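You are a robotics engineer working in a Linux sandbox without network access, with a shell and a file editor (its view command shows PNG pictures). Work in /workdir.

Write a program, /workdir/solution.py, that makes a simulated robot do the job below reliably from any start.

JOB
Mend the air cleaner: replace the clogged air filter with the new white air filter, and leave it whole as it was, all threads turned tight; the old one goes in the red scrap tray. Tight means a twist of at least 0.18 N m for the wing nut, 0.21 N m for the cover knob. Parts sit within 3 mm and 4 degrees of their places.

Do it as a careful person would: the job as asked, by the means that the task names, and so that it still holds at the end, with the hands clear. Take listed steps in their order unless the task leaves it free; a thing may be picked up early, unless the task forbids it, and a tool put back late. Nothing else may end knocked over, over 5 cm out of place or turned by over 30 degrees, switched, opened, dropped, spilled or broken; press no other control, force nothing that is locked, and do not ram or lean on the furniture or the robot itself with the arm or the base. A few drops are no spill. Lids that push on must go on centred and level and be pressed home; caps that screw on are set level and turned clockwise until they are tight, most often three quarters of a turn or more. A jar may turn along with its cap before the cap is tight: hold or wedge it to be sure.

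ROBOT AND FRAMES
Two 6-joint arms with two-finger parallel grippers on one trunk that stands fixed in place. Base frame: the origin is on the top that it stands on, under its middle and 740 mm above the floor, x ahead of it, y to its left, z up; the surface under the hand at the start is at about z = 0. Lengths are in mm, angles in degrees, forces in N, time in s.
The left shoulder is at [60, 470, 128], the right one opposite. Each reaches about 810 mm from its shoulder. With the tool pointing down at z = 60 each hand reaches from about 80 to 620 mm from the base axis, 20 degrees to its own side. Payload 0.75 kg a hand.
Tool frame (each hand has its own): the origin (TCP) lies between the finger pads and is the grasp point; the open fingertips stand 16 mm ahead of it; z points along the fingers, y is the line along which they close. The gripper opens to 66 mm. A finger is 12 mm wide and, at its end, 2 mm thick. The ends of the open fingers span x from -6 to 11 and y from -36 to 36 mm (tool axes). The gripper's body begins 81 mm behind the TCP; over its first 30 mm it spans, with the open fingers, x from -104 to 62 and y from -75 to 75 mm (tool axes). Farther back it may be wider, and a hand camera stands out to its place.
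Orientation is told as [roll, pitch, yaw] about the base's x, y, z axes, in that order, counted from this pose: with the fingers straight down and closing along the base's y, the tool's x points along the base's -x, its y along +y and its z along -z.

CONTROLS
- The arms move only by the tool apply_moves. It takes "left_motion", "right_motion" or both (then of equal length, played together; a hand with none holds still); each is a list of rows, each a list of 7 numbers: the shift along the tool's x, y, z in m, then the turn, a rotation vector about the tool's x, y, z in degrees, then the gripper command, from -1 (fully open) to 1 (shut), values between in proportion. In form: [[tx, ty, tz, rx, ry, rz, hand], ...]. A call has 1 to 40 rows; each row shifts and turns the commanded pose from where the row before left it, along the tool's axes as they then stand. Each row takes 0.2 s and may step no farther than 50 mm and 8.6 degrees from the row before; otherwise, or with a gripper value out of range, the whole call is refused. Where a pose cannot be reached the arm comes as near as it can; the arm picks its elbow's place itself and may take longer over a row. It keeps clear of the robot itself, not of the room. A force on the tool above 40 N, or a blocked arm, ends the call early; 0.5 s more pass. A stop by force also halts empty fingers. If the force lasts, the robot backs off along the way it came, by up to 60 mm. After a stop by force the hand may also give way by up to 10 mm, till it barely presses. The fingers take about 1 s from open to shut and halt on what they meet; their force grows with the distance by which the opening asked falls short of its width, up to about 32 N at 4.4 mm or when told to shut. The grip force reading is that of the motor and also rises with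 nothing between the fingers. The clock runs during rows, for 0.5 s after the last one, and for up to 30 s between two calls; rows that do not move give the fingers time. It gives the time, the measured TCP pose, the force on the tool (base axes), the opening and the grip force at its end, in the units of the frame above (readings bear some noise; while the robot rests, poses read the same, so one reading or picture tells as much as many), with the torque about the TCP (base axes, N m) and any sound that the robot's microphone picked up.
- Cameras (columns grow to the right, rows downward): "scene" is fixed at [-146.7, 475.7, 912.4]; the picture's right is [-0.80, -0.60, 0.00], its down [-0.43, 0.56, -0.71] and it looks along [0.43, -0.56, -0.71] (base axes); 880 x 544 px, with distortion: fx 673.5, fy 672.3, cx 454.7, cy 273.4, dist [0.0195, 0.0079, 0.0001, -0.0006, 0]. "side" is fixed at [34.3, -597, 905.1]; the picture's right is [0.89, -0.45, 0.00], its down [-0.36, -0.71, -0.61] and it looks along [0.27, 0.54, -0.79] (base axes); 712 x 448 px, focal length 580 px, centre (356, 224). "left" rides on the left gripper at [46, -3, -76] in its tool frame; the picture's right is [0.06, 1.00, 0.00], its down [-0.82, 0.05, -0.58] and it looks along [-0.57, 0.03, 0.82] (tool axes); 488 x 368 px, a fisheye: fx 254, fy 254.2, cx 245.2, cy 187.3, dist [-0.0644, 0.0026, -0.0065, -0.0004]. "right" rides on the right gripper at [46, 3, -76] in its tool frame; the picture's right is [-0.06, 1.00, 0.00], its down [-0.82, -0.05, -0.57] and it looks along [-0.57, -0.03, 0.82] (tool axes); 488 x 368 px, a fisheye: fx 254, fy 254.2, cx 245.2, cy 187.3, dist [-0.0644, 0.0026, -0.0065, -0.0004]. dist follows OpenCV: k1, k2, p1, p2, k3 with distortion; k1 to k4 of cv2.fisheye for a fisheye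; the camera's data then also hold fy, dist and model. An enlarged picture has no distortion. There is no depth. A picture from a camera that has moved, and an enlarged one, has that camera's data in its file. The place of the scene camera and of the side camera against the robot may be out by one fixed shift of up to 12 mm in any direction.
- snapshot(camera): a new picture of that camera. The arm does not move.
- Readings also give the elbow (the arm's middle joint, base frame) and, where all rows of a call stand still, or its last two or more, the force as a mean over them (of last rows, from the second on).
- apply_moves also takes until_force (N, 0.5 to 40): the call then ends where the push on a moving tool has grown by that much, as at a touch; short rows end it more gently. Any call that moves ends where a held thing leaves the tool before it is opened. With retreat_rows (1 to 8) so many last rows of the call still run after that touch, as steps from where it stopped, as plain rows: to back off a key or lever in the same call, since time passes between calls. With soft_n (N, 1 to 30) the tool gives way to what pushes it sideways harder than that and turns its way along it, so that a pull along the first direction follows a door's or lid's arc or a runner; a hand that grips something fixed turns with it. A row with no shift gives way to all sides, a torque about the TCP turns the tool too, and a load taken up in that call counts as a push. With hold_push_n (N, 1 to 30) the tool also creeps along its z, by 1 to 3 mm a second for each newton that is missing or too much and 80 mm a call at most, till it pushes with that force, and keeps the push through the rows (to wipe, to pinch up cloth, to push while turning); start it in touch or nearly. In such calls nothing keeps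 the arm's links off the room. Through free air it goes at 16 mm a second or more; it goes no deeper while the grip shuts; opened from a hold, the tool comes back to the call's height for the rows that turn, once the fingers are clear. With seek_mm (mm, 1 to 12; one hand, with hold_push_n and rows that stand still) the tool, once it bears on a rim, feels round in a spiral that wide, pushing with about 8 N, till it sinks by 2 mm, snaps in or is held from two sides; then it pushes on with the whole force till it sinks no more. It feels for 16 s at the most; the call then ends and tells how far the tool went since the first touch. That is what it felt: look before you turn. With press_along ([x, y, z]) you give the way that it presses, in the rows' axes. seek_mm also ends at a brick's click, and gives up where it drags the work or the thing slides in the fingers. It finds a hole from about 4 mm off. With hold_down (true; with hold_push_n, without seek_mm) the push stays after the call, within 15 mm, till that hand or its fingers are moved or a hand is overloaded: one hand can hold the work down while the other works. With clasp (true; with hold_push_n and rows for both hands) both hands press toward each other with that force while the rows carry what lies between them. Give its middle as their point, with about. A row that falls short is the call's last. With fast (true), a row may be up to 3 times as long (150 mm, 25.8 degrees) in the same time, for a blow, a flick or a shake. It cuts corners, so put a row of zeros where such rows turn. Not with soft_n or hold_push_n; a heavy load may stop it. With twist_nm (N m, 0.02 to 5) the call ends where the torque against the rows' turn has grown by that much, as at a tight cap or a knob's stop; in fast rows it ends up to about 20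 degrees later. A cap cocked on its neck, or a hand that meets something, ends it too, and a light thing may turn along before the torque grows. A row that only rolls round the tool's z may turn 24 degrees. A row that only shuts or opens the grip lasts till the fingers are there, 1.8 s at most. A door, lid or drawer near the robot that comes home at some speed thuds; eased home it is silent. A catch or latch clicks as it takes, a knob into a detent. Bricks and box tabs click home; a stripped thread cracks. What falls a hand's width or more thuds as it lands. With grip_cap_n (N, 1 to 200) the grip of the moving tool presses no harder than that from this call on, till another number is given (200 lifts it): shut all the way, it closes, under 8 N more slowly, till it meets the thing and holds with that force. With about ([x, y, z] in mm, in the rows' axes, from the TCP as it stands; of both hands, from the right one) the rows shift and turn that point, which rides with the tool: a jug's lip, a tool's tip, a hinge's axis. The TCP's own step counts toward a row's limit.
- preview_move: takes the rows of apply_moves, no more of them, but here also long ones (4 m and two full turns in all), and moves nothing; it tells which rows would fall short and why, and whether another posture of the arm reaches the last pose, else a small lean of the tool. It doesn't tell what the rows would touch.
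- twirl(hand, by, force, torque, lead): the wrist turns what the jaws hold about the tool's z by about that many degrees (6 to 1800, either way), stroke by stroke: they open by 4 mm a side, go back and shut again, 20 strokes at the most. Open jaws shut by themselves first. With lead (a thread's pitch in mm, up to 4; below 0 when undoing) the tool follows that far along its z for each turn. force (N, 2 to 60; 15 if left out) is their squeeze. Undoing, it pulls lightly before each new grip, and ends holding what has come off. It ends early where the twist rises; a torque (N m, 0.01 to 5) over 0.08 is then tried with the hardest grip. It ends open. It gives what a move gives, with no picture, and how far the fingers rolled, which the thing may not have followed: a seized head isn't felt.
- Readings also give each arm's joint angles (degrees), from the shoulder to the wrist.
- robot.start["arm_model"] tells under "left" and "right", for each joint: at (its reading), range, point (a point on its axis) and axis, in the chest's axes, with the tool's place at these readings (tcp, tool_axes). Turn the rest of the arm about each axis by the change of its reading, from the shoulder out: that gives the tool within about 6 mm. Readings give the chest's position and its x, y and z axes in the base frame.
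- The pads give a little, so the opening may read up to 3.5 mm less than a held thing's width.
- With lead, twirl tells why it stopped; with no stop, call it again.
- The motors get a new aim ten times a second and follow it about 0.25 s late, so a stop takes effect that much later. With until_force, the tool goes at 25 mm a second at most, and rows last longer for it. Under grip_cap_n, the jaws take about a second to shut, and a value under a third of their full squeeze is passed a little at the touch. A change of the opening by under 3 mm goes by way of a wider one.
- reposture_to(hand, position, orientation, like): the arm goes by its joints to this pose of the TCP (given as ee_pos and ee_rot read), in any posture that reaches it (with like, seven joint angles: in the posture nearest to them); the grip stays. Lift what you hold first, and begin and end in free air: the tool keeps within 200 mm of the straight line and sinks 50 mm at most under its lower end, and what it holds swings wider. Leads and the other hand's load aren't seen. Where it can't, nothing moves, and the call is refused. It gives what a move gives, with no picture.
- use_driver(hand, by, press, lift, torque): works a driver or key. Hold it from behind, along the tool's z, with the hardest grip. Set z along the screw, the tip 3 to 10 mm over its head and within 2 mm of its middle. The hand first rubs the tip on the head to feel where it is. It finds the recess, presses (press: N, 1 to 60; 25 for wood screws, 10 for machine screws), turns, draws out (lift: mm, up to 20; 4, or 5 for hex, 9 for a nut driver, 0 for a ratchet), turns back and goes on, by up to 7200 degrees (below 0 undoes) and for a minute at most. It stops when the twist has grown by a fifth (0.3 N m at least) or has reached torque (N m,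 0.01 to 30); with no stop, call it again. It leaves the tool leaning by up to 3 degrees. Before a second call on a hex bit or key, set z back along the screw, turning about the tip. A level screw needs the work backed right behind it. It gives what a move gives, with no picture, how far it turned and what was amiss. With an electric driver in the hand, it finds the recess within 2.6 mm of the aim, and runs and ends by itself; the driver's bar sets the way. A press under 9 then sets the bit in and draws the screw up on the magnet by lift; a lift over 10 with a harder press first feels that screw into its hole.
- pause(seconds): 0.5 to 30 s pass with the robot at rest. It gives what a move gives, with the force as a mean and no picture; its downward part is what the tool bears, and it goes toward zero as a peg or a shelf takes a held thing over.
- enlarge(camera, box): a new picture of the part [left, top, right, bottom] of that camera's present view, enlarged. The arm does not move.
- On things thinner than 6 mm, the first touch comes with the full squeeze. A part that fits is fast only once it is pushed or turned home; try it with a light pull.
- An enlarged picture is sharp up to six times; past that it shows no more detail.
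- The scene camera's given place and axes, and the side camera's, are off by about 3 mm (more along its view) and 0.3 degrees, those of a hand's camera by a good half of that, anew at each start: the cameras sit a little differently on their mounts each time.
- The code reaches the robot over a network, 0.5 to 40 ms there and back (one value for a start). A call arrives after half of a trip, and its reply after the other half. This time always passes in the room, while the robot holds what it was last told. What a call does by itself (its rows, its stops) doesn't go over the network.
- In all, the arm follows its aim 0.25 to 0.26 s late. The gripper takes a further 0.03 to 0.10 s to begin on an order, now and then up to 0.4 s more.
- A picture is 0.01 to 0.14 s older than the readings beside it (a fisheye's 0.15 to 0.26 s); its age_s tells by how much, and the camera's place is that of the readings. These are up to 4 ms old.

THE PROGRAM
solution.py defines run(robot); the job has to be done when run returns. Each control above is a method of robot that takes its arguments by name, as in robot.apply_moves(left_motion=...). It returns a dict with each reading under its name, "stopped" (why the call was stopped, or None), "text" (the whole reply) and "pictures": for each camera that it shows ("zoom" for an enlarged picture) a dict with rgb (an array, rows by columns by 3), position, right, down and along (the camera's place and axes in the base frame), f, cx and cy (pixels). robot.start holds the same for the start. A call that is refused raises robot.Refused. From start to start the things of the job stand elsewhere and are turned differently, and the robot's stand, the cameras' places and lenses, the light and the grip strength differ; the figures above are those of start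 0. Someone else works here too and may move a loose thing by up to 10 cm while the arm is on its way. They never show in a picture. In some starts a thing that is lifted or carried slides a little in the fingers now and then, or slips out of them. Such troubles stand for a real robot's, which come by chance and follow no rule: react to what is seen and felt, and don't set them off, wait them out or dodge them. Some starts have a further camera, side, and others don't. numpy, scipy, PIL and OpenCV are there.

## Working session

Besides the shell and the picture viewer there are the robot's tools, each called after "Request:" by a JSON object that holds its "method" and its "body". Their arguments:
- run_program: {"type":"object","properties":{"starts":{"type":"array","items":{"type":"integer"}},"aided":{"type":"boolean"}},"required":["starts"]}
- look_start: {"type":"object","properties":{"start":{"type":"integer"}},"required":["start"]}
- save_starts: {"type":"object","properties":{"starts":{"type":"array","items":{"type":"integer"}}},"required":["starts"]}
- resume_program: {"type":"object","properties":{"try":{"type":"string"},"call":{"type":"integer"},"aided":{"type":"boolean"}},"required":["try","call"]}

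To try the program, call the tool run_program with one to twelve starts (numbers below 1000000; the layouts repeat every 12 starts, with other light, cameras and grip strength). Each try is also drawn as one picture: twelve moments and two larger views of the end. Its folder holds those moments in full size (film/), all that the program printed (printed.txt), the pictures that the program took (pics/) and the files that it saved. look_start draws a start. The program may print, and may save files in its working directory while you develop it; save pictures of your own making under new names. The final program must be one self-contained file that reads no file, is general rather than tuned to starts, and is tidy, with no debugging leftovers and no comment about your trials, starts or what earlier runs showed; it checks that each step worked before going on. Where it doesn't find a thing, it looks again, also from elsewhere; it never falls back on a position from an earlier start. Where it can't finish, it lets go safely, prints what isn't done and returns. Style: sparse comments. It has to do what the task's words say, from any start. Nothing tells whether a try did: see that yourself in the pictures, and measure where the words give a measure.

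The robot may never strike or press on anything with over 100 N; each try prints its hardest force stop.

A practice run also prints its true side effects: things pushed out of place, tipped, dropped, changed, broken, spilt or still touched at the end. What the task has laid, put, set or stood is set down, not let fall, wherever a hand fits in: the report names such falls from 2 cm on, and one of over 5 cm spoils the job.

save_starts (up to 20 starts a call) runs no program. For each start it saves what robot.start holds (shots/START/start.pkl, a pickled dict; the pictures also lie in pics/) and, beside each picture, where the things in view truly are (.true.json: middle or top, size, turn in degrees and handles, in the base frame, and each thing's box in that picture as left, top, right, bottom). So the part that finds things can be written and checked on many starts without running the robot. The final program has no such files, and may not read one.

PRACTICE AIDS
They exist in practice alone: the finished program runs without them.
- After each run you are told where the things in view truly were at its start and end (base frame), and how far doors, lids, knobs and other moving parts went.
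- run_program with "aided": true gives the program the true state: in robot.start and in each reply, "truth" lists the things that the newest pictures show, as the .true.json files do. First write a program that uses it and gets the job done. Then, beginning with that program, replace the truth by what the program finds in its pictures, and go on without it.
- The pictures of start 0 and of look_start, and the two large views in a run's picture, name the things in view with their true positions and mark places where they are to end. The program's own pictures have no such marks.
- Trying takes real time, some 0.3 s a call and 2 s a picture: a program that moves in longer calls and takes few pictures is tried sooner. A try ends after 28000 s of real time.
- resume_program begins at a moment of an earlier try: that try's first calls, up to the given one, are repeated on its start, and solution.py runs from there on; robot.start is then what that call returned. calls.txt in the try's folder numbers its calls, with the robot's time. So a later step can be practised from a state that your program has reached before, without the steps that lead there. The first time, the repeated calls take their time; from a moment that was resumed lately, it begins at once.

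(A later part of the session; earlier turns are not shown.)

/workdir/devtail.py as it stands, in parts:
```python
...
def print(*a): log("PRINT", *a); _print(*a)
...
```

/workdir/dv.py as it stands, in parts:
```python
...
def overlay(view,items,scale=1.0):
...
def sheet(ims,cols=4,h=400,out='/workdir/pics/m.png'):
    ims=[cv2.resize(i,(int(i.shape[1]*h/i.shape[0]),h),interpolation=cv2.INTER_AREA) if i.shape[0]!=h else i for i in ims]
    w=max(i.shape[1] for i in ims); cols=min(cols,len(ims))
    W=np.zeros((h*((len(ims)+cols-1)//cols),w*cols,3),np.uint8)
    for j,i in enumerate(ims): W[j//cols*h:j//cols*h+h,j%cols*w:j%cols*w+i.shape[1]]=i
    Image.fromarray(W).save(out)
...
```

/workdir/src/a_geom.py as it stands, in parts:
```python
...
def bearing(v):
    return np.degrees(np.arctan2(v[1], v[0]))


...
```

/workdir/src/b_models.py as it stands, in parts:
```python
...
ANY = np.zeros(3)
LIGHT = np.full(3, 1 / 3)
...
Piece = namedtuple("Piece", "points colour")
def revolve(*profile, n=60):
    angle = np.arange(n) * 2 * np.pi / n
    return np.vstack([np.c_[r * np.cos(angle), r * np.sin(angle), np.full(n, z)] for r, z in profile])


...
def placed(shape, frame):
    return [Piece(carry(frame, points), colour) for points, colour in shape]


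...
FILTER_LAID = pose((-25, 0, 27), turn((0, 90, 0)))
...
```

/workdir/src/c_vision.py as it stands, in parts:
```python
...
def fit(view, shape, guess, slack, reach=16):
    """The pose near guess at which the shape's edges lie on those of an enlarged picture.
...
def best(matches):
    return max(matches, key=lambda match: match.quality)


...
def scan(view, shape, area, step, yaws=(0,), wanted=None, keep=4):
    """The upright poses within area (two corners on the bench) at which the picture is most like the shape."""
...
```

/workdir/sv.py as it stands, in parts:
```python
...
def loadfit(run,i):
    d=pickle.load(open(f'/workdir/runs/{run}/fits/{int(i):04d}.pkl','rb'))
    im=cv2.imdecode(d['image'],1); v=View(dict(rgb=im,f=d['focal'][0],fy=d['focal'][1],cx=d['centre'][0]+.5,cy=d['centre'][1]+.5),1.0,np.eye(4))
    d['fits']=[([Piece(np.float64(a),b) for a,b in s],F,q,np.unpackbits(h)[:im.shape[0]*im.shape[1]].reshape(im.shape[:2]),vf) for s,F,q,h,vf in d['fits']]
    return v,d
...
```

```bash
cd /workdir && sed -n 341,700p src/e_job.py
```

```text
        return sum(weight * np.clip(self.heights(margin, without)(hulls) - hulls[..., 2], 0, 30).sum(-1)
                   for margin, weight in ((0, 4), (15, 1.5), (35, 0.5)))

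    def roomiest(self, hand, tools, without=None):
        crowding = self.crowding(np.array([carry(tool, HAND_HULL) for tool in tools]), without)
        effort = [abs(hand.wrist_at(tool)) / 10 + 440 * (tilt_of(tool) > 12) for tool in tools]
        return tools[np.argmin(crowding + effort)]

    def grip_on_bench(self, hand, part):
        """The roomiest grip on a loose part. Outside the tray, the tool may lean away from something tall."""
        grips = self.grips(hand, part, part.frame)
        if part.toppled is None and apart(part.frame, self.tray.frame) > self.tray.radius:
            leans = [pose(8 * UP, turn((0, angle, 0))) @ pose(-8 * UP) for angle in (-20, 20)]
            for play in {-part.play, 0, part.play}:
                frame = part.frame @ upright((0, 0, 0), play)
                grips += [grip @ lean for grip in self.grips(hand, part, frame) for lean in leans]
        return self.roomiest(hand, grips, part)

    def free_place(self, part, hands, near):
        """A bare place on the bench where these hands can set a part down and take it up again."""
        places = block(np.arange(100, 490, 10), np.arange(-500, 510, 10), [0])
        for hand in hands:
            places = places[(hand.distance(places) > 220) & (hand.distance(places) < WORK_RANGE)]
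        places = places[self.heights(part.radius + 5)(places) == 0]
        if not len(places):
            raise Failure(f"there is no room to set the {part.name} down")
        hulls = [carry(upright(UP * part.hold, yaw) @ pose(rotation=DOWN), HAND_HULL) for yaw in range(0, 360, 15)]
        reach = hands[0].distance(places)
        cost = norm(places - near) + 0.3 * reach + 2 * np.maximum(reach - 490, 0)
        cost += self.crowding(places[:, None, None] + hulls).min(1)
        cost += sum(120 * (self.heights(part.radius + margin)(places) > 0) for margin in (15, 25, 40))
        # The strip that both hands reach is kept free for passing parts over.
        cost += 150 * (self.other(hands[0]).distance(places) < WORK_RANGE + 50 + 1.5 * part.height)
        return places[np.argmin(cost)]

    # ---- handling parts

    def grip(self, hand, part, target):
        """Closes on a part from wherever the open hand stands over it."""
        if hand.pose[2, 3] > target[2, 3] + 5:
            above = target @ pose(-UP * (part.height + 22 - part.hold))
            hand.opening = part.clear
            hand.turn_to(above)
            hand.approach(above)
            hand.feel(target[2, 3] - hand.pose[2, 3], force=8, way=target[:3, 2])
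            if hand.pose[2, 3] > target[2, 3] + 4:
                hand.rise(30)
                raise Mishap(f"the fingers did not get round the {part.name}")
        else:
            hand.turn_to(target)
            if norm(change_between(hand.pose, target) * [1, 1, 0.7, 0.5, 0.5, 0.1]) > 1.5:
                hand.approach(target, 0.9)
        if not hand.close_on(part):
            hand.rise(30)
            raise Mishap(f"the fingers missed the {part.name}")

    def pick_up(self, hand, part):
        hand.opening = OPEN
        self.sight(hand, part)
        part.dropped = False
        if part.toppled is not None:
            self.turn_over(hand, part)
            self.sight(hand, part)
        self.grip(hand, part, self.grip_on_bench(hand, part))
        hand.rise(20)

    def set_down(self, hand, place):
        part = hand.part
        options = [hand.tool_for(upright(place, yaw)) for yaw in range(0, 360, 15)]
        tool = self.roomiest(hand, [option for option in options if abs(hand.wrist_at(option)) < 150])
        yaw = bearing((tool @ hand.grasp)[:3, 0])
        self.travel(hand, shifted(tool, UP * 45))
        hand.look()
        hand.approach(hand.tool_for(upright(place + UP * 22, yaw)), 2.5)
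        if not hand.feel(-50) or hand.held[2, 3] > place[2] + 14:
            self.relief.occupy(place, 30, 30)
            hand.rise(30)
            raise Mishap(f"the {part.name} did not come to stand")
        hand.release()
        hand.rise(part.height - part.hold + 45)

    def turn_over(self, giver, part):
        """Holds a toppled part out; the other hand takes it by its top and sets it down upright."""
        taker, side = self.other(giver), np.sign(giver.shoulder[1])
        self.grip(giver, part, self.grip_on_bench(giver, part))
        self.retreat(giver)
        facing = turn((side * norm(turn_vector(part.toppled[:3, :3])) / 2, 0, 0))
        giver.move(pose(MEETING_POINT, facing.T @ DOWN @ turn(90 * side * UP)))
        ends = [giver.held @ upright((0, 0, 0), yaw) @ part.toppled for yaw in range(0, 360, part.period or 360)]
        held = max(ends, key=lambda end: end[:3, 2] @ facing[:, 2])
        frame = pose(held[:3, 3], swing(facing[:, 2], held[:3, 2]) @ facing)
        taker.opening, top = OPEN, part.upright.height
        for height in (top + 65, top + 32, top + 27):
            taker.approach(frame @ pose((PAD, 0, height), DOWN), 1.2)
            guesses = [frame @ pose(offset) for offset in block(range(-24, 25, 12), range(-24, 25, 12), [0])]
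            frame, quality, _ = best_fit(taker.look(), part.upright.shape, guesses, (8, 8, 8, 5, 5, 1), 30)
            if quality < FAIR:
                raise Mishap(f"the {taker.side} hand did not see the {part.name}")
        depth = (inverse(frame) @ taker.pose)[2, 3] - part.upright.hold - 1.5
        taker.follow(line(taker.aim, taker.aim @ pose(depth * UP), 5), until_force=11)
        if not taker.close_on(replace(part, frame=frame, posture=part.upright)):
            raise Mishap(f"the {taker.side} hand missed the {part.name}")
        giver.release()
        taker.part, part.posture = part, part.upright
        self.set_down(taker, self.free_place(part, [giver, taker], frame[:3, 3] * [1, 0, 0]))

    def fetch(self, hand, part):
        """Gets a loose part into this hand; the other hand brings it over if it is out of reach."""
        helper = self.other(hand)
        if part not in self.in_hand() and hand.distance(part.frame[:3, 3]) > WORK_RANGE:
            self.pick_up(helper, part)
        if helper.part is part:
            self.set_down(helper, self.free_place(part, [hand, helper], part.frame[:3, 3] * [1, 0, 0]))
        if hand.part is not part:
            self.pick_up(hand, part)
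        if hand.askew:
            self.set_down(hand, self.free_place(part, [hand], self.cleaner[:3, 3]))
            self.pick_up(hand, part)

    def grip_on_stud(self, hand, part, wrist):
        """Grips the topmost part with the wrist as near to this angle as can be."""
        frame = part.frame
        if tilt_of(frame) < 6:
            centre = self.cleaner[:3, 3] if part.pitch else carry(frame, UP * part.hold)
            frame = upright([*centre[:2], frame[2, 3]], bearing(frame[:3, 0]))
        grips = self.grips(hand, part, frame)
        self.grip(hand, part, min(grips, key=lambda grip: abs(hand.wrist_at(grip) - wrist)))

    def undo(self, hand, part, turns):
        while turns > 0:
            self.grip_on_stud(hand, part, WRIST_SPAN)
            angle = WRIST_SPAN + hand.wrist
            hand.roll(-angle, rise=angle / 360 * part.pitch)
            hand.release()
            self.gap(hand, part)
            turns -= (angle - part.play) / 360

    def take_off(self, part):
        """Lifts the topmost part off the stud, undoing its thread first if it has one."""
        hand = self.worker
        self.hover(hand, part)
        gap = self.gap(hand, part)
        if part.pitch:
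            self.undo(hand, part, max(part.thread - max(gap, 0), 0) / part.pitch + 0.5)
        for force in (13, 17, 21):
            self.grip_on_stud(hand, part, hand.wrist_at(self.over_cleaner(hand, 0)))
            hand.rise(4)
            if not hand.feel(10, force):
                break
            hand.rise(-4)
            hand.release()
            self.gap(hand, part)
            self.undo(hand, part, 1 if part.pitch else 0)
        else:
            raise Mishap(f"the {part.name} does not come off")
        hand.rise(STUD_TIP + 18 - hand.held[2, 3])
        self.mounted.remove(part)

    def line_up(self, hand, target, tolerance):
        """Brings the held part to the target, till its hole is seen within tolerance of the target's axis."""
        for _ in range(4):
            hand.approach(hand.tool_for(target), 0.4)
            self.observe(hand)
            if hand.askew:
                raise Mishap(f"the {hand.part.name} has turned in the fingers")
            if apart(hand.held @ pose(UP * hand.part.bore), target) < tolerance and tilt_of(hand.held) < 1.2:
                break

    def put_on(self, part):
        """Lowers the held part over the stud till it rests."""
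        hand = self.worker
        yaw = bearing((self.over_cleaner(hand, 0) @ hand.grasp)[:3, 0])
        self.travel(hand, hand.tool_for(self.on_stud(STUD_TIP + 25, yaw)))
        self.observe(hand)
        if part.entry < STUD_TIP:
            self.line_up(hand, self.on_stud(STUD_TIP + 7, yaw), 2)
            if hand.feel(part.entry + 10 - STUD_TIP, force=11):
                hand.rise(15)
                raise Mishap(f"something is in the {part.name}'s way")
        rest = part.seat + part.thread
        for x, y in ((0, 0), (0, 0), (2, 0), (-2, 0), (0, 2), (0, -2)):
            target = shifted(self.on_stud(part.entry + 7, yaw), (x, y, 0))
            self.line_up(hand, target, 0.6)
            hand.feel(part.seat - part.entry - 19)
            if hand.held[2, 3] < rest + max((part.entry - rest) / 4, 2.5):
                hand.release()
                self.mounted.append(part)
                return
            hand.move(hand.tool_for(shifted(target, 5 * UP)))
        raise Mishap(f"the {part.name} does not go onto the stud")

    def tighten(self, part):
        """Screws a part down. Returns the torque that it held, or 0 if it never came tight."""
        hand = self.worker
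        turns = self.gap(hand, part) / part.pitch + 3
        while turns > 0:
            self.grip_on_stud(hand, part, -WRIST_SPAN)
            hand.rise(-2)
            angle = WRIST_SPAN - hand.wrist
            stopped = hand.roll(angle, rise=-angle / 360 * part.pitch, rate=10, twist_nm=part.torque - 0.05)
            torque = hand.twist_to(part.torque) if stopped else 0
            hand.release()
            if torque >= part.torque:
                return torque
            hand.rise(2)
            self.gap(hand, part)
            turns -= angle / 360
        return 0

    # ---- the steps; each goes on from whatever state a mishap has left

    def remove(self, part):
        hand = self.worker
        if part in self.mounted:
            self.take_off(part)
        if hand.part:
            self.set_down(hand, self.free_place(part, [hand], self.cleaner[:3, 3]))

    def scrap(self, part):
        if part in self.mounted:
            self.take_off(part)
        hand = self.reaching(self.worker, self.tray)
        self.fetch(hand, part)
        self.sight(hand, self.tray)
        self.set_down(hand, self.tray.frame[:3, 3] + 4 * UP)
        if not self.in_tray(part):
            raise Mishap(f"the {part.name} is not in the tray")

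    def recheck(self, part):
        """Someone may have moved the scrapped part in the meantime."""
        if part in self.in_hand() or not self.in_tray(part):
            self.scrap(part)

    def install(self, part):
        hand = self.worker
        if part in self.mounted:
            self.hover(hand, part)
        else:
            self.fetch(hand, part)
            self.put_on(part)
        torque = self.tighten(part) if part.pitch else 0
        hand.rise(30)
        self.hover(hand, part)
        off = np.hypot(self.gap(hand, part), apart(part.frame, self.cleaner))
        if torque < part.torque or off > 2.5 or tilt_of(part.frame) > 3:
            self.take_off(part)
            raise Mishap(f"the {part.name} did not sit right")
        print(f"{part.name}: {off:.1f} mm off its seat" + (f", tight at {torque:.2f} N m" if torque else ""))

    def recover(self):
        """Lets go of what is on the stud, and finds a part that has slipped out of the fingers."""
        for hand in self.hands:
            part = hand.part
            if hand.slipped:
                hand.rest(1.0)
                hand.girth, hand.slipped = hand.width, False
                on_stud = apart(hand.pose, self.cleaner) < 15 and hand.pose[2, 3] < STUD_TIP + 16
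                if hand.width < 2 or on_stud:
                    hand.release()
                    hand.rise(25)
                    self.fallen = hand, part
            elif part in self.mounted:
                hand.feel(part.seat - hand.held[2, 3] - 5)
                hand.release()
            elif part and part.toppled is not None:
                self.set_down(hand, self.free_place(part, [hand], self.cleaner[:3, 3]))
        if self.fallen:
            self.locate(*self.fallen)
            self.fallen = None

    def locate(self, hand, part):
        """Looks for a fallen part on the stud, then on the bench."""
        yaw = bearing(part.frame[:3, 0])
        below, part.posture = upright(part.frame[:3, 3] * [1, 1, 0], yaw), part.upright
        if apart(below, self.cleaner) < 25:
            part.frame = self.on_stud(part.seat + 10, yaw)
            self.mounted = [*(other for other in self.mounted if other is not part), part]
            self.hover(hand, part)
            if self.inspect(hand, part) > GOOD:
                return
            self.mounted.remove(part)
        part.frame, part.dropped = below, True
        if apart(below, self.cleaner) < 130:
            self.retreat(hand)
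            self.find(part)
        self.sight(self.reaching(hand, part), part)

    def persist(self, step, *args):
        for _ in range(6):
            try:
                self.recover()
                return step(*args)
            except Mishap as mishap:
                print(f"Trying again: {mishap}")
        raise Failure("too many tries went wrong")

    def mend(self):
        if self.worker is None:
            self.persist(self.survey)
        while self.todo:
            self.persist(*self.todo[0])
            del self.todo[0]

    def withdraw(self):
        """Sets down what is held and takes the hands clear."""
        for hand in self.hands:
            with suppress(Failure, Mishap, self.robot.Refused):
                if hand.part and not hand.slipped and hand.part not in self.mounted:
                    self.set_down(hand, self.free_place(hand.part, [hand], hand.pose[:3, 3]))
            with suppress(Mishap, self.robot.Refused):
                if hand.part and not hand.slipped:
                    hand.feel(-hand.held[2, 3] - 10)
            if hand.part:
                hand.release()
        for hand in self.hands:
            with suppress(Mishap, self.robot.Refused):
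                self.retreat(hand)


def run(robot):
    job = Job(robot)
    try:
        job.mend()
    except (Failure, robot.Refused) as failure:
        print(f"Stopped: {failure}.")
        print("Not done:", ", ".join(f"{step.__name__} the {part.name}" for step, part in job.todo))
    job.withdraw()
```

```bash
cd /workdir && cat build.py devtail.py lg.sh sv.py t49.py x12.py x13.py x10.py
```

```text
import glob,sys
s=''.join(open(f).read() for f in sorted(glob.glob('/workdir/src/*.py')))
if 'final' not in sys.argv:
    s+=open('/workdir/devtail.py').read()
    for a in sys.argv[1:]: s+=f'\n_STATE = {open(a,"rb").read()!r}\n' if a.endswith('.z') else open(a).read()
open('/workdir/solution.py','w').write(s)
compile(s,'solution.py','exec')


# ================================================================ development only
import sys, time, pickle, traceback, os, zlib
np.set_printoptions(precision=2, suppress=True, linewidth=200)
_print = print
_L = {"n": 0, "t": 0, "truth": {}, "views": 0}
def log(*a):
    with open("log.txt", "a") as f: _print(f"[{_L['n']} {_L['t']:.0f}]", *a, file=f)
def show(F): return f"{F[:3,3]} tilt {np.degrees(F[:2,2])} yaw {bearing(F[:3,0]):.1f}"
_TN = {"new filter": "white air filter", "clogged filter": "clogged air filter", "cover": "air cleaner cover", "scrap tray": "red scrap tray"}
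def tru(part):
    t = _L["truth"].get(_TN.get(part.name, part.name))
    if not t or "centre" not in t: return ""
    return f"TRUE {t['centre'][:2]} foot {t['foot_top_z'][0]} yaw {t['yaw']} tilt {t['tilt']}"
class Proxy:
    def __init__(s, r): s.r = r; s.start = r.start; s.Refused = r.Refused
    def __getattr__(s, name):
        def call(**kw):
            rep = getattr(s.r, name)(**kw); _L["n"] += 1; _L["t"] = rep.get("t", _L["t"]); _L["rep"] = rep
            for t in rep.get("truth") or []: _L["truth"][t["name"]] = t
            if name == "apply_moves":
                k = "left" if "left_motion" in kw else "right"; rows = np.array(kw[k + "_motion"])
                g = {a: b for a, b in kw.items() if "motion" not in a}
                log(f"      {k[0]} {len(rows)} rows d{rows[:,:3].sum(0)*1000} r{rows[:,5].sum():.0f} {g or ''} p{rep[k+'_ee_pos']} q6 {rep[k+'_joint angles'][-1]} F{rep[k+'_force']} T{rep[k+'_ft_torque'][2]*100:.0f} w{rep[k+'_gripper_width']}", rep["stopped"] or "",
                    "")
            odd = [l for l in rep.get("text", "").split("\n") if any(x in l.lower() for x in ("sound", "heard", "short", "click", "thud", "crack"))]
            if odd: log("NOTE", *odd)
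            return rep
        return call
_fit = fit
_best = best
def best(ms):
    ms = list(ms); m = _best(ms); _L["q"] = f"q{m.quality*100:.0f} view {_L['n']} (best of {len(ms)})"; return m
def _cur(): return _L.get("view")
def _wrap(cls, name, after=None):
    f = getattr(cls, name)
    def g(self, *a, **k):
        d = [x.name if isinstance(x, Part) else x.side if isinstance(x, Hand) else "" if isinstance(x, (np.ndarray, list, View)) else x for x in a]
        if after is None: log(f"> {name}", *d)
        r = f(self, *a, **k)
        if after: log(f"  {name}:", after(self, r, *a))
        return r
    g.__name__ = name; setattr(cls, name, g)
def _keep(view, shape, m, kind):
    if not hasattr(view, "id"):
        _L["views"] += 1; view.id = _L["n"]
    os.makedirs("fits", exist_ok=True)
    _L.setdefault("fits", {}).setdefault(view.id, []).append(([(np.float32(a), b) for a, b in shape], m.frame, m.quality, np.packbits(view.hidden), view.frame))
    pickle.dump(dict(fits=_L["fits"][view.id], focal=view.focal, centre=view.centre, truth=dict(_L["truth"]), image=cv2.imencode(".png", np.uint8(np.clip(view.image + .5, 0, 255)))[1]), open(f"fits/{view.id:04d}.pkl", "wb"))
    _L["q"] = f"q{m.quality*100:.0f} view {view.id}"
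def fit(view, shape, guess, slack, reach=16):
    m = _fit(view, shape, guess, slack, reach)
    if reach != 8: _keep(view, shape, m, "fit")
    return m
def best_fit(view, shape, guesses, slack, reach=16):
    m = max((_fit(view, shape, g, slack, reach) for g in guesses), key=lambda m: m.quality); _keep(view, shape, m, "best"); _L["q"] += " (wide)"; return m
for _n in ("take_off", "remove", "install", "scrap", "fetch", "pick_up", "put_on", "undo", "sight", "find", "retreat", "set_down", "turn_over", "locate", "withdraw"): _wrap(Job, _n)
_wrap(Job, "search", lambda s, r, *a: f"{a[0].name} {PN(a[0], r)} {show(r.frame)} q{r.quality*100:.0f} {_L['n']}")
def PN(p, m): return "" if m.posture is p.upright else f"POSTURE{p.others.index(m.posture) + 1}"
_wrap(Job, "observe", lambda s, r, h, *a: f"err {h.error} {_L['q']}" + (f" held {show(inverse(s.cleaner) @ h.pose @ h.grasp)}" if h.part else ""))
_wrap(Job, "inspect", lambda s, r, h, p, *a: f"{p.name} {show(inverse(s.cleaner) @ p.frame)} {_L['q']} {tru(p)}")
_wrap(Job, "spot", lambda s, r, v, p, *a: f"{p.name} {PN(p, r)} {show(r.frame)} {_L['q']} {tru(p)}")
_wrap(Job, "calibrate", lambda s, r, h: f"eye shifts {np.array(h.eye_shifts).round(1).tolist()} err {h.error}")
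_wrap(Job, "free_place", lambda s, r, *a: r)
_wrap(Hand, "look", lambda s, r: f"in hand {show(inverse(s.grasp))} {_L['q']} {tru(s.part)}" if s.part else "")
_wrap(Hand, "approach", lambda s, r, t, *a: f"miss {change_between(s.pose, t)} lag {s.lag}")
_wrap(Hand, "feel", lambda s, r, *a: f"{r} z {s.pose[2,3]:.1f}" + (f" foot {s.held[2,3]:.1f} {s.held[:2,3]} {tru(s.part)}" if s.part else ""))
_wrap(Hand, "twist_to", lambda s, r, *a: f"{r:.2f}")
_wrap(Job, "tighten", lambda s, r, p: f"{p.name} {r:.2f}")
def print(*a): log("PRINT", *a); _print(*a)
_PARTS = ("new", "old", "plate", "nut", "cover", "knob", "tray")
_HF = ("aim", "home", "reading", "opening", "width", "twist", "eye", "eye_shifts", "gains", "error", "error_when_empty", "lag", "grasp", "girth", "slipped", "askew")
def _dump(j):
    nm = {id(getattr(j, n)): n for n in _PARTS}; st = {k: v for k, v in j.robot.start.items() if k not in ("text", "truth")}
    st["pictures"] = {c: {**p, "rgb": None} for c, p in st["pictures"].items()}
    d = dict(v=1, start=st, frames={n: getattr(j, n).frame for n in _PARTS}, postures={n: ([getattr(j, n).upright, *getattr(j, n).others].index(getattr(j, n).posture), getattr(j, n).dropped) for n in _PARTS}, mounted=[nm[id(p)] for p in j.mounted], top=np.int16(j.relief.top), cleaner=j.cleaner, worker=j.hands.index(j.worker), todo=len(j.todo),
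             hands=[{**{f: getattr(h, f) for f in _HF}, "part": nm.get(id(h.part))} for h in j.hands], n=_L["n"], fallen=j.fallen and (j.hands.index(j.fallen[0]), nm[id(j.fallen[1])]))
    os.makedirs("states", exist_ok=True); open(f"states/{_L['n']:04d}.z", "wb").write(zlib.compress(pickle.dumps(d)))
_recover, _init = Job.recover, Job.__init__
def _rec(j):
    if j.worker: _dump(j)
    _recover(j)
Job.recover = _rec
def _ini(j, robot):
    d = pickle.loads(zlib.decompress(_STATE)) if "_STATE" in globals() else None
    if d: robot.start = d["start"]
    _init(j, robot)
    if not d: return
    for n in _PARTS: getattr(j, n).frame = d["frames"][n]
    for n, (k, dropped) in d.get("postures", {}).items(): p = getattr(j, n); p.posture, p.dropped = [p.upright, *p.others][k], dropped
    j.mounted = [getattr(j, n) for n in d["mounted"]]; j.relief.top = np.float64(d["top"]); j.cleaner = d["cleaner"]; j.worker = j.hands[d["worker"]]; j.todo = j.todo[-d["todo"] - ("v" not in d):]
    for h, s in zip(j.hands, d["hands"]): vars(h).update({"error_when_empty": s["error"], **s}, part=s["part"] and getattr(j, s["part"]))
    j.fallen = d["fallen"] and (j.hands[d["fallen"][0]], getattr(j, d["fallen"][1])); _L["n"] = d["n"]
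Job.__init__ = _ini
_run = run
def run(robot):
    t0 = time.process_time()
    try:
        (experiment if "experiment" in globals() else _run)(Proxy(robot))
    except Exception:
        log(traceback.format_exc()); _print(traceback.format_exc().strip().split("\n")[-1][:200])
    _print("calls", _L["n"], "t", _L["t"], "cpu", round(time.process_time() - t0))
#!/bin/bash
# lg.sh run from to [grep -E pattern]
awk -v a=$2 -v b=$3 '{n=substr($1,2)+0; if (n>=a && n<=b) print}' runs/$1/log.txt | grep -v "look: $" | grep -E "${4:-.}" | sed -E 's/  +/ /g; s/\[ /[/g; s/ \]/]/g; s/([0-9]\.[0-9])[0-9]+/\1/g; s/d\[-?0\. -?0\. -?0\.\] //; s/ r-?0 / /; s/ view [0-9]+//; s/stopped in row ([0-9]+) \([a-z]+ hand\): /STOP\1 /; s/; the commanded pose.*//; s/, /,/g; s/ rows//' | cut -c1-${W:-170}
"""sv.py run id... : overlays of the fits of these views"""
from dv import *
def loadfit(run,i):
    d=pickle.load(open(f'/workdir/runs/{run}/fits/{int(i):04d}.pkl','rb'))
    im=cv2.imdecode(d['image'],1); v=View(dict(rgb=im,f=d['focal'][0],fy=d['focal'][1],cx=d['centre'][0]+.5,cy=d['centre'][1]+.5),1.0,np.eye(4))
    d['fits']=[([Piece(np.float64(a),b) for a,b in s],F,q,np.unpackbits(h)[:im.shape[0]*im.shape[1]].reshape(im.shape[:2]),vf) for s,F,q,h,vf in d['fits']]
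    return v,d
def draw(run,i,scale=1,crop=None):
    v,d=loadfit(run,i); im=cv2.resize((255*(v.image/255)**.75).astype(np.uint8),None,fx=scale,fy=scale,interpolation=cv2.INTER_CUBIC)
    last={}
    for f in d['fits']: last[len(f[0]),len(f[0][0][0])]=f
    for s,F,q,h,vf in last.values():
        v.hidden=h; v.frame=vf; p,px,n,c=model_edges(v,s,F)
        if not len(p): continue
        o,st=nearest_edges(v,px,n,c,3)
        for u,oo,ss in zip(px,o,st): cv2.circle(im,tuple(int(x) for x in ((u+.5)*scale-.5)*8),6,(0,255,0) if abs(oo)<1 and ss>1.5 else (0,80,255),-1,cv2.LINE_AA,3)
    if crop: im=im[int(crop[1]*scale):int(crop[3]*scale),int(crop[0]*scale):int(crop[2]*scale)].copy()
    cv2.putText(im,f"{run} {i} "+' '.join(f'{f[2]:.2f}' for f in last.values()),(3,16),0,.55,(255,255,0),1,cv2.LINE_AA)
    return im
if __name__=='__main__':
    ims=[];sc=1;crop=None;h=400;cols=4
    for a in sys.argv[1:]:
        if 'start' in a: run=a
        elif a=='z': sc=2; crop=(124,220,364,460); h=480
        elif a[0]=='h': h=int(a[1:])
        elif a[0]=='c': cols=int(a[1:])
        else: ims.append(draw(run,a,sc,crop))
    sheet(ims,cols,h)
from sv import *
T=pose((25,0,27),turn((0,-90,0)))
def model(th,rb,cb,cc,hole):
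    sh=[Piece(revolve((27,0),(27,th)),cc),Piece(revolve((rb,th),(rb,50-th)),cb),Piece(revolve((27,50-th),(27,50)),cc)]
    if hole: sh+=[Piece(revolve((15.3,50)),DARK)]
    return placed(sh,T)
views=[]
for i in (438,456,459,473,482,520,529,441,476,449,515):
    v,d=loadfit('036_start158',i); s,F,q,h,vf=d['fits'][0]; v.hidden=h; v.frame=vf; views.append((i,v))
ims=[]
for args in ((4,25,ANY,ANY,1),(4,25.5,ANY,ANY,1),(3.5,25,ANY,ANY,1),(4,25,ANY,LIGHT,1),(4,25,DARK,LIGHT,1),(4,25,None,LIGHT,1),(4,25,None,ANY,1)):
    sh=model(*args); out=[]
    for i,v in views:
        gs=scan(v,sh,np.array([[170,-25],[250,55]]),3,range(0,360,15))
        ms=[fit(v,sh,g,(8,8,4,2,2,10)) for g in gs]; m=best(ms)
        out.append(f'{m.quality:.2f}/{bearing(m.frame[:3,0]):.0f}/{m.frame[2,3]:.0f}')
        if args[:2]==(4,25) and args[2] is ANY and args[3] is ANY: ims.append(overlay(v,[(sh,m.frame)]))
    print(args[:2],[None if a is None else a[0].round(1) for a in args[2:4]],' '.join(out))
sheet(ims[:8],4,400)
def experiment(robot):
    j = Job(robot); h = j.worker
    for part in (j.new, j.cover, j.knob, j.nut, j.plate):
        for height in (200, 110, 170):
            try:
                j.pick_up(h, part)
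                spot = j.free_place(part, [h], np.array([330., -250, 0]))
                j.travel(h, h.tool_for(upright(spot + UP * (height - 40), bearing(h.held[:3, 0]))))
                h.part = None; h.opening = OPEN
                h.follow(line(h.aim, shifted(h.aim, (10, 5, 60)), 20))
                h.rest(3); robot.snapshot(camera="scene")
                t = _L["truth"][_TN.get(part.name, part.name)]
                _print(part.name, height, spot[:2], "->", t["centre"], t["tilt"])
                part.frame = upright([*t["centre"][:2], 0], t["yaw"])
                if t["tilt"] > 5 or h.distance(part.frame[:3, 3]) > 560: break
            except (Mishap, Failure) as m:
                _print(part.name, m); h.part = None; break
def lay(j, h, part, spot):
    j.pick_up(h, part); j.retreat(h); side = np.sign(h.shoulder[1])
    R = turn((-90 * side, 0, 0)) @ DOWN @ turn(90 * side * UP)
    h.move(pose((*spot, 330), R)); h.move(pose((*spot, 110), R))
    h.part = None; h.set_jaws(OPEN); h.rest(3); h.rise(220); j.retreat(h)
    j.robot.snapshot(camera="scene"); _print(_L["truth"][_TN.get(part.name, part.name)])
def experiment(robot):
    j = Job(robot); h = j.worker
    lay(j, h, j.new, (230, 0))
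    j.fallen = h, j.new; j.new.frame = upright((230, 0, 100))
    j.persist(j.fetch, h, j.new)
    h.look()
    j.withdraw()
def experiment(robot):
    j = Job(robot); l, r = j.hands
    r.opening = OPEN; j.sight(r, j.plate)
    rim = Part("filter plate", UPTURNED_PLATE, hold=21, width=56, frame=j.plate.frame @ UPTURN)
    j.grip(r, rim, j.grip_on_bench(r, rim)); r.rise(20)
    j.set_down(r, j.free_place(rim, [l, r], np.array([250, 0, 0.])))
    j.plate.frame = rim.frame @ UPTURN
    real = globals()["best_fit"]; n = [0]
    def once(view, shape, guesses, slack, reach=16):
        m = real(view, shape, guesses, slack, reach)
        if reach == 30:
            n[0] += 1
            if n[0] == 2: return Match(m.frame, 0.1)
        return m
    globals()["best_fit"] = once
    j.persist(j.pick_up, l, j.plate)
    l.look()
    j.withdraw()
```

```bash
cd /workdir && time python3 t49.py && cat dv.py | head -40
```

```text
(4, 25) [np.float64(0.0), np.float64(0.0)] 0.48/-167/-8 0.62/97/5 0.45/-84/6 0.70/98/6 0.59/99/-7 0.58/-84/-17 0.59/-84/-1 0.74/99/6 0.75/-171/4 0.60/-84/0 0.66/-82/2
(4, 25.5) [np.float64(0.0), np.float64(0.0)] 0.55/96/-9 0.63/97/4 0.36/178/3 0.72/98/4 0.56/-83/-6 0.78/-84/1 0.57/-84/-0 0.82/99/5 0.75/-171/1 0.61/-82/3 0.67/-82/4
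(3.5, 25) [np.float64(0.0), np.float64(0.0)] 0.40/15/-3 0.60/97/3 0.45/-79/-15 0.76/98/2 0.60/-82/-6 0.46/-174/-4 0.62/-84/-1 0.70/99/3 0.74/-171/5 0.69/-83/3 0.74/-82/3
(4, 25) [np.float64(0.0), np.float64(0.3)] 0.65/97/7 0.51/-82/-5 0.42/-171/-3 0.46/-82/2 0.53/98/4 0.54/-85/-7 0.59/-84/-1 0.57/10/1 0.72/99/5 0.57/-84/-1 0.56/-84/-1
(4, 25) [np.float64(-0.3), np.float64(0.3)] 0.64/97/4 0.56/97/5 0.58/97/4 0.54/99/1 0.49/98/4 0.49/4/-14 0.49/-83/-1 0.63/97/3 0.69/99/4 0.58/-81/3 0.60/-80/3
(4, 25) [None, np.float64(0.3)] 0.80/97/4 0.51/8/-10 0.79/97/4 0.58/98/2 0.53/98/4 0.52/-84/-4 0.58/-174/-15 0.72/99/4 0.77/99/3 0.70/-82/1 0.76/-82/1
(4, 25) [None, np.float64(0.0)] 0.60/96/-9 0.62/97/-8 0.61/97/-7 0.64/98/-9 0.57/-83/-6 0.58/-84/-14 0.53/95/-11 0.64/-172/-1 0.65/-171/3 0.85/-82/1 0.90/-82/1
import glob,json,pickle,sys,time
_src=''.join(open(f).read() for f in sorted(glob.glob('/workdir/src/*.py')))
exec(_src)
from PIL import Image
from lib import loadpic, rpy2R
np.set_printoptions(precision=2,suppress=True,linewidth=170)
def overlay(view,items,scale=1.0):
    hidden=view.hidden
    im=(255*(np.clip(view.image,0,255)/255)**.75).astype(np.uint8); im[hidden>0,2]=120
    im=cv2.resize(im,None,fx=scale,fy=scale,interpolation=cv2.INTER_CUBIC)
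    for shape,frame in items:
        p,px,n,c=model_edges(view,shape,frame)
        if not len(p): continue
        o,s=nearest_edges(view,px,n,c,3)
        for u,oo,ss in zip(px,o,s):
            cv2.circle(im,tuple(int(x) for x in ((u+.5)*scale-.5)*8),7,(0,255,0) if abs(oo)<1 and ss>1.5 else (0,80,255),-1,cv2.LINE_AA,3)
    return im
def sheet(ims,cols=4,h=400,out='/workdir/pics/m.png'):
    ims=[cv2.resize(i,(int(i.shape[1]*h/i.shape[0]),h),interpolation=cv2.INTER_AREA) if i.shape[0]!=h else i for i in ims]
    w=max(i.shape[1] for i in ims); cols=min(cols,len(ims))
    W=np.zeros((h*((len(ims)+cols-1)//cols),w*cols,3),np.uint8)
    for j,i in enumerate(ims): W[j//cols*h:j//cols*h+h,j%cols*w:j%cols*w+i.shape[1]]=i
    Image.fromarray(W).save(out)
def vload(f,g):
    p=loadpic(f); return View(p,g,camera_pose(p))
def show(F): return f'{F[:3,3]} {turn_vector(F[:3,:3])}'
real	0m52.601s
user	0m51.983s
sys	0m0.129s
```

View /workdir/pics/m.png

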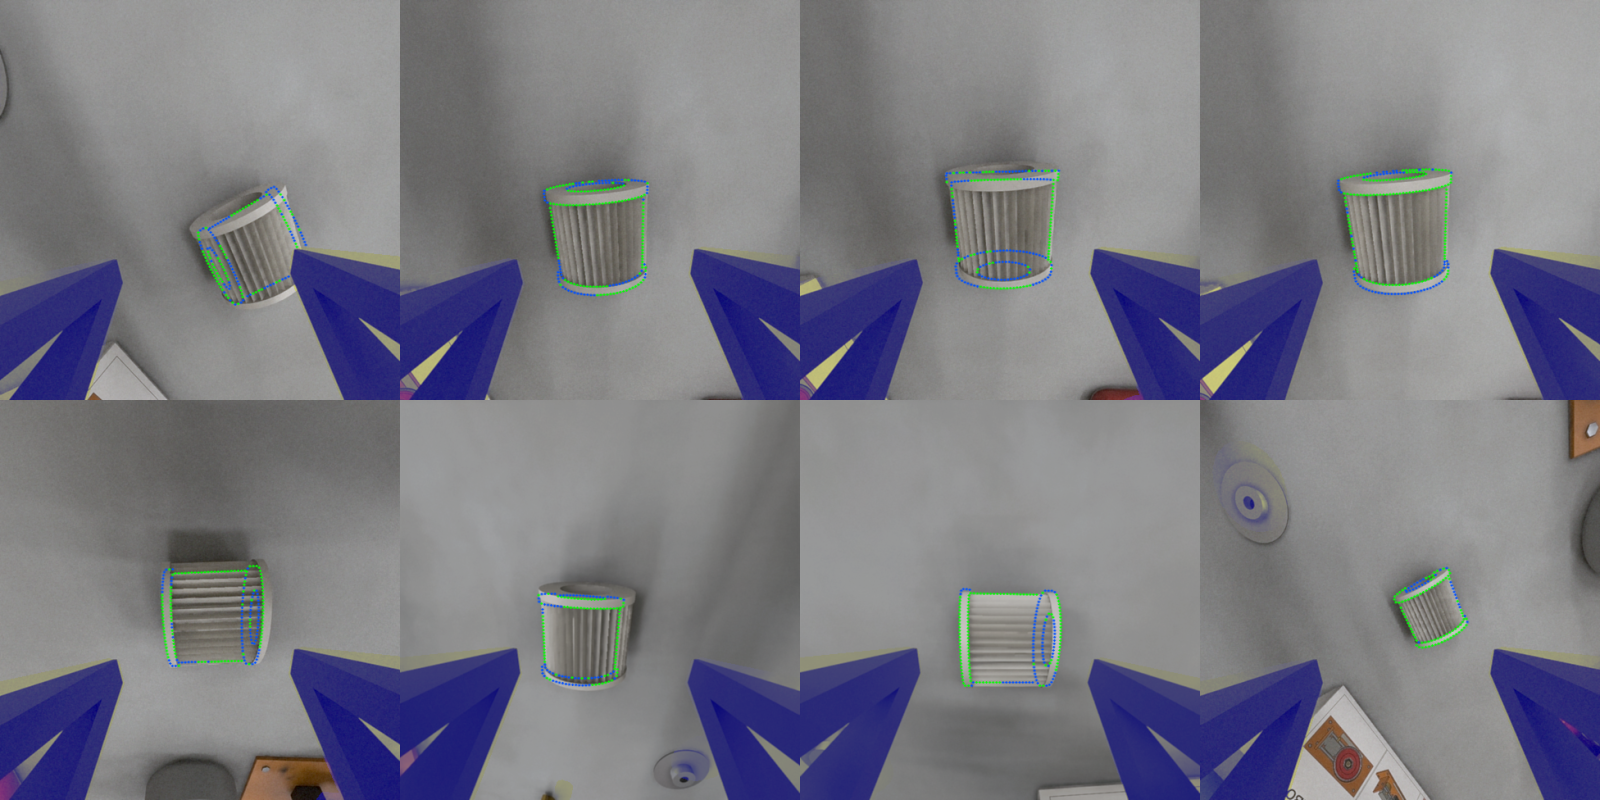

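```bash
cd /workdir && cat > t50.py <<'E'
from sv import *
def band(x0,x1,a0,a1,r=27):
    a=np.radians(np.linspace(a0,a1,4))
    return np.array([(x,r*np.sin(t),27+r*np.cos(t)) for x in (x0,x1) for t in a])
T=FILTER_LAID
def model(th,arcs,sil,col=LIGHT):
    sh=[]
    if sil: sh+=placed([Piece(revolve((27,0),(27,th)),ANY),Piece(revolve((27,50-th),(27,50)),ANY)],T)
    sh+=placed([Piece(revolve((25.5,th),(25.5,50-th)),None)],T)
    for s in (-1,1):
        for a0,a1 in zip(arcs,arcs[1:]): sh.append(Piece(band(s*25,s*(25-th),a0,a1),col))
    return sh
views=[]
for i in (438,456,459,473,482,520,529,441,476,449,515):
    v,d=loadfit('036_start158',i); s,F,q,h,vf=d['fits'][0]; v.hidden=h; v.frame=vf; views.append((i,v))
ims=[]
for k,args in enumerate(((4,(-60,-20,20,60),0),(4,(-60,-20,20,60),1),(4,(-50,0,50),1),(3.5,(-60,-20,20,60),1))):
    sh=model(*args); out=[]
    for i,v in views:
        gs=scan(v,sh,np.array([[170,-25],[250,55]]),3,range(0,180,15))
        ms=[fit(v,sh,g,(8,8,4,2,2,10)) for g in gs]; m=best(ms)
        out.append(f'{m.quality:.2f}/{bearing(m.frame[:3,0]):.0f}/{m.frame[2,3]:.0f}')
        if k==1: ims.append(overlay(v,[(sh,m.frame)]))
    print(args,' '.join(out))
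sheet(ims[:12],4,400)
E
time python3 t50.py
```

```text
(4, (-60, -20, 20, 60), 0) 0.76/98/4 0.79/97/4 0.76/97/5 0.81/98/5 0.85/98/4 0.79/96/-1 0.87/96/-0 0.91/99/5 0.82/99/5 0.78/98/-0 0.83/98/-1
(4, (-60, -20, 20, 60), 1) 0.71/97/2 0.77/97/4 0.68/97/4 0.76/98/4 0.86/98/4 0.73/96/-2 0.86/96/-0 0.88/99/5 0.86/100/3 0.74/98/2 0.81/98/2
(4, (-50, 0, 50), 1) 0.69/97/2 0.71/97/4 0.59/97/1 0.72/98/4 0.80/98/4 0.69/96/-2 0.87/96/-0 0.90/99/5 0.87/99/4 0.73/97/2 0.75/98/2
(3.5, (-60, -20, 20, 60), 1) 0.74/97/2 0.79/97/4 0.80/97/4 0.76/98/4 0.72/98/4 0.71/96/-2 0.72/96/-1 0.86/99/3 0.78/99/2 0.85/98/1 0.87/98/1
real	0m20.699s
user	0m20.648s
sys	0m0.075s
```

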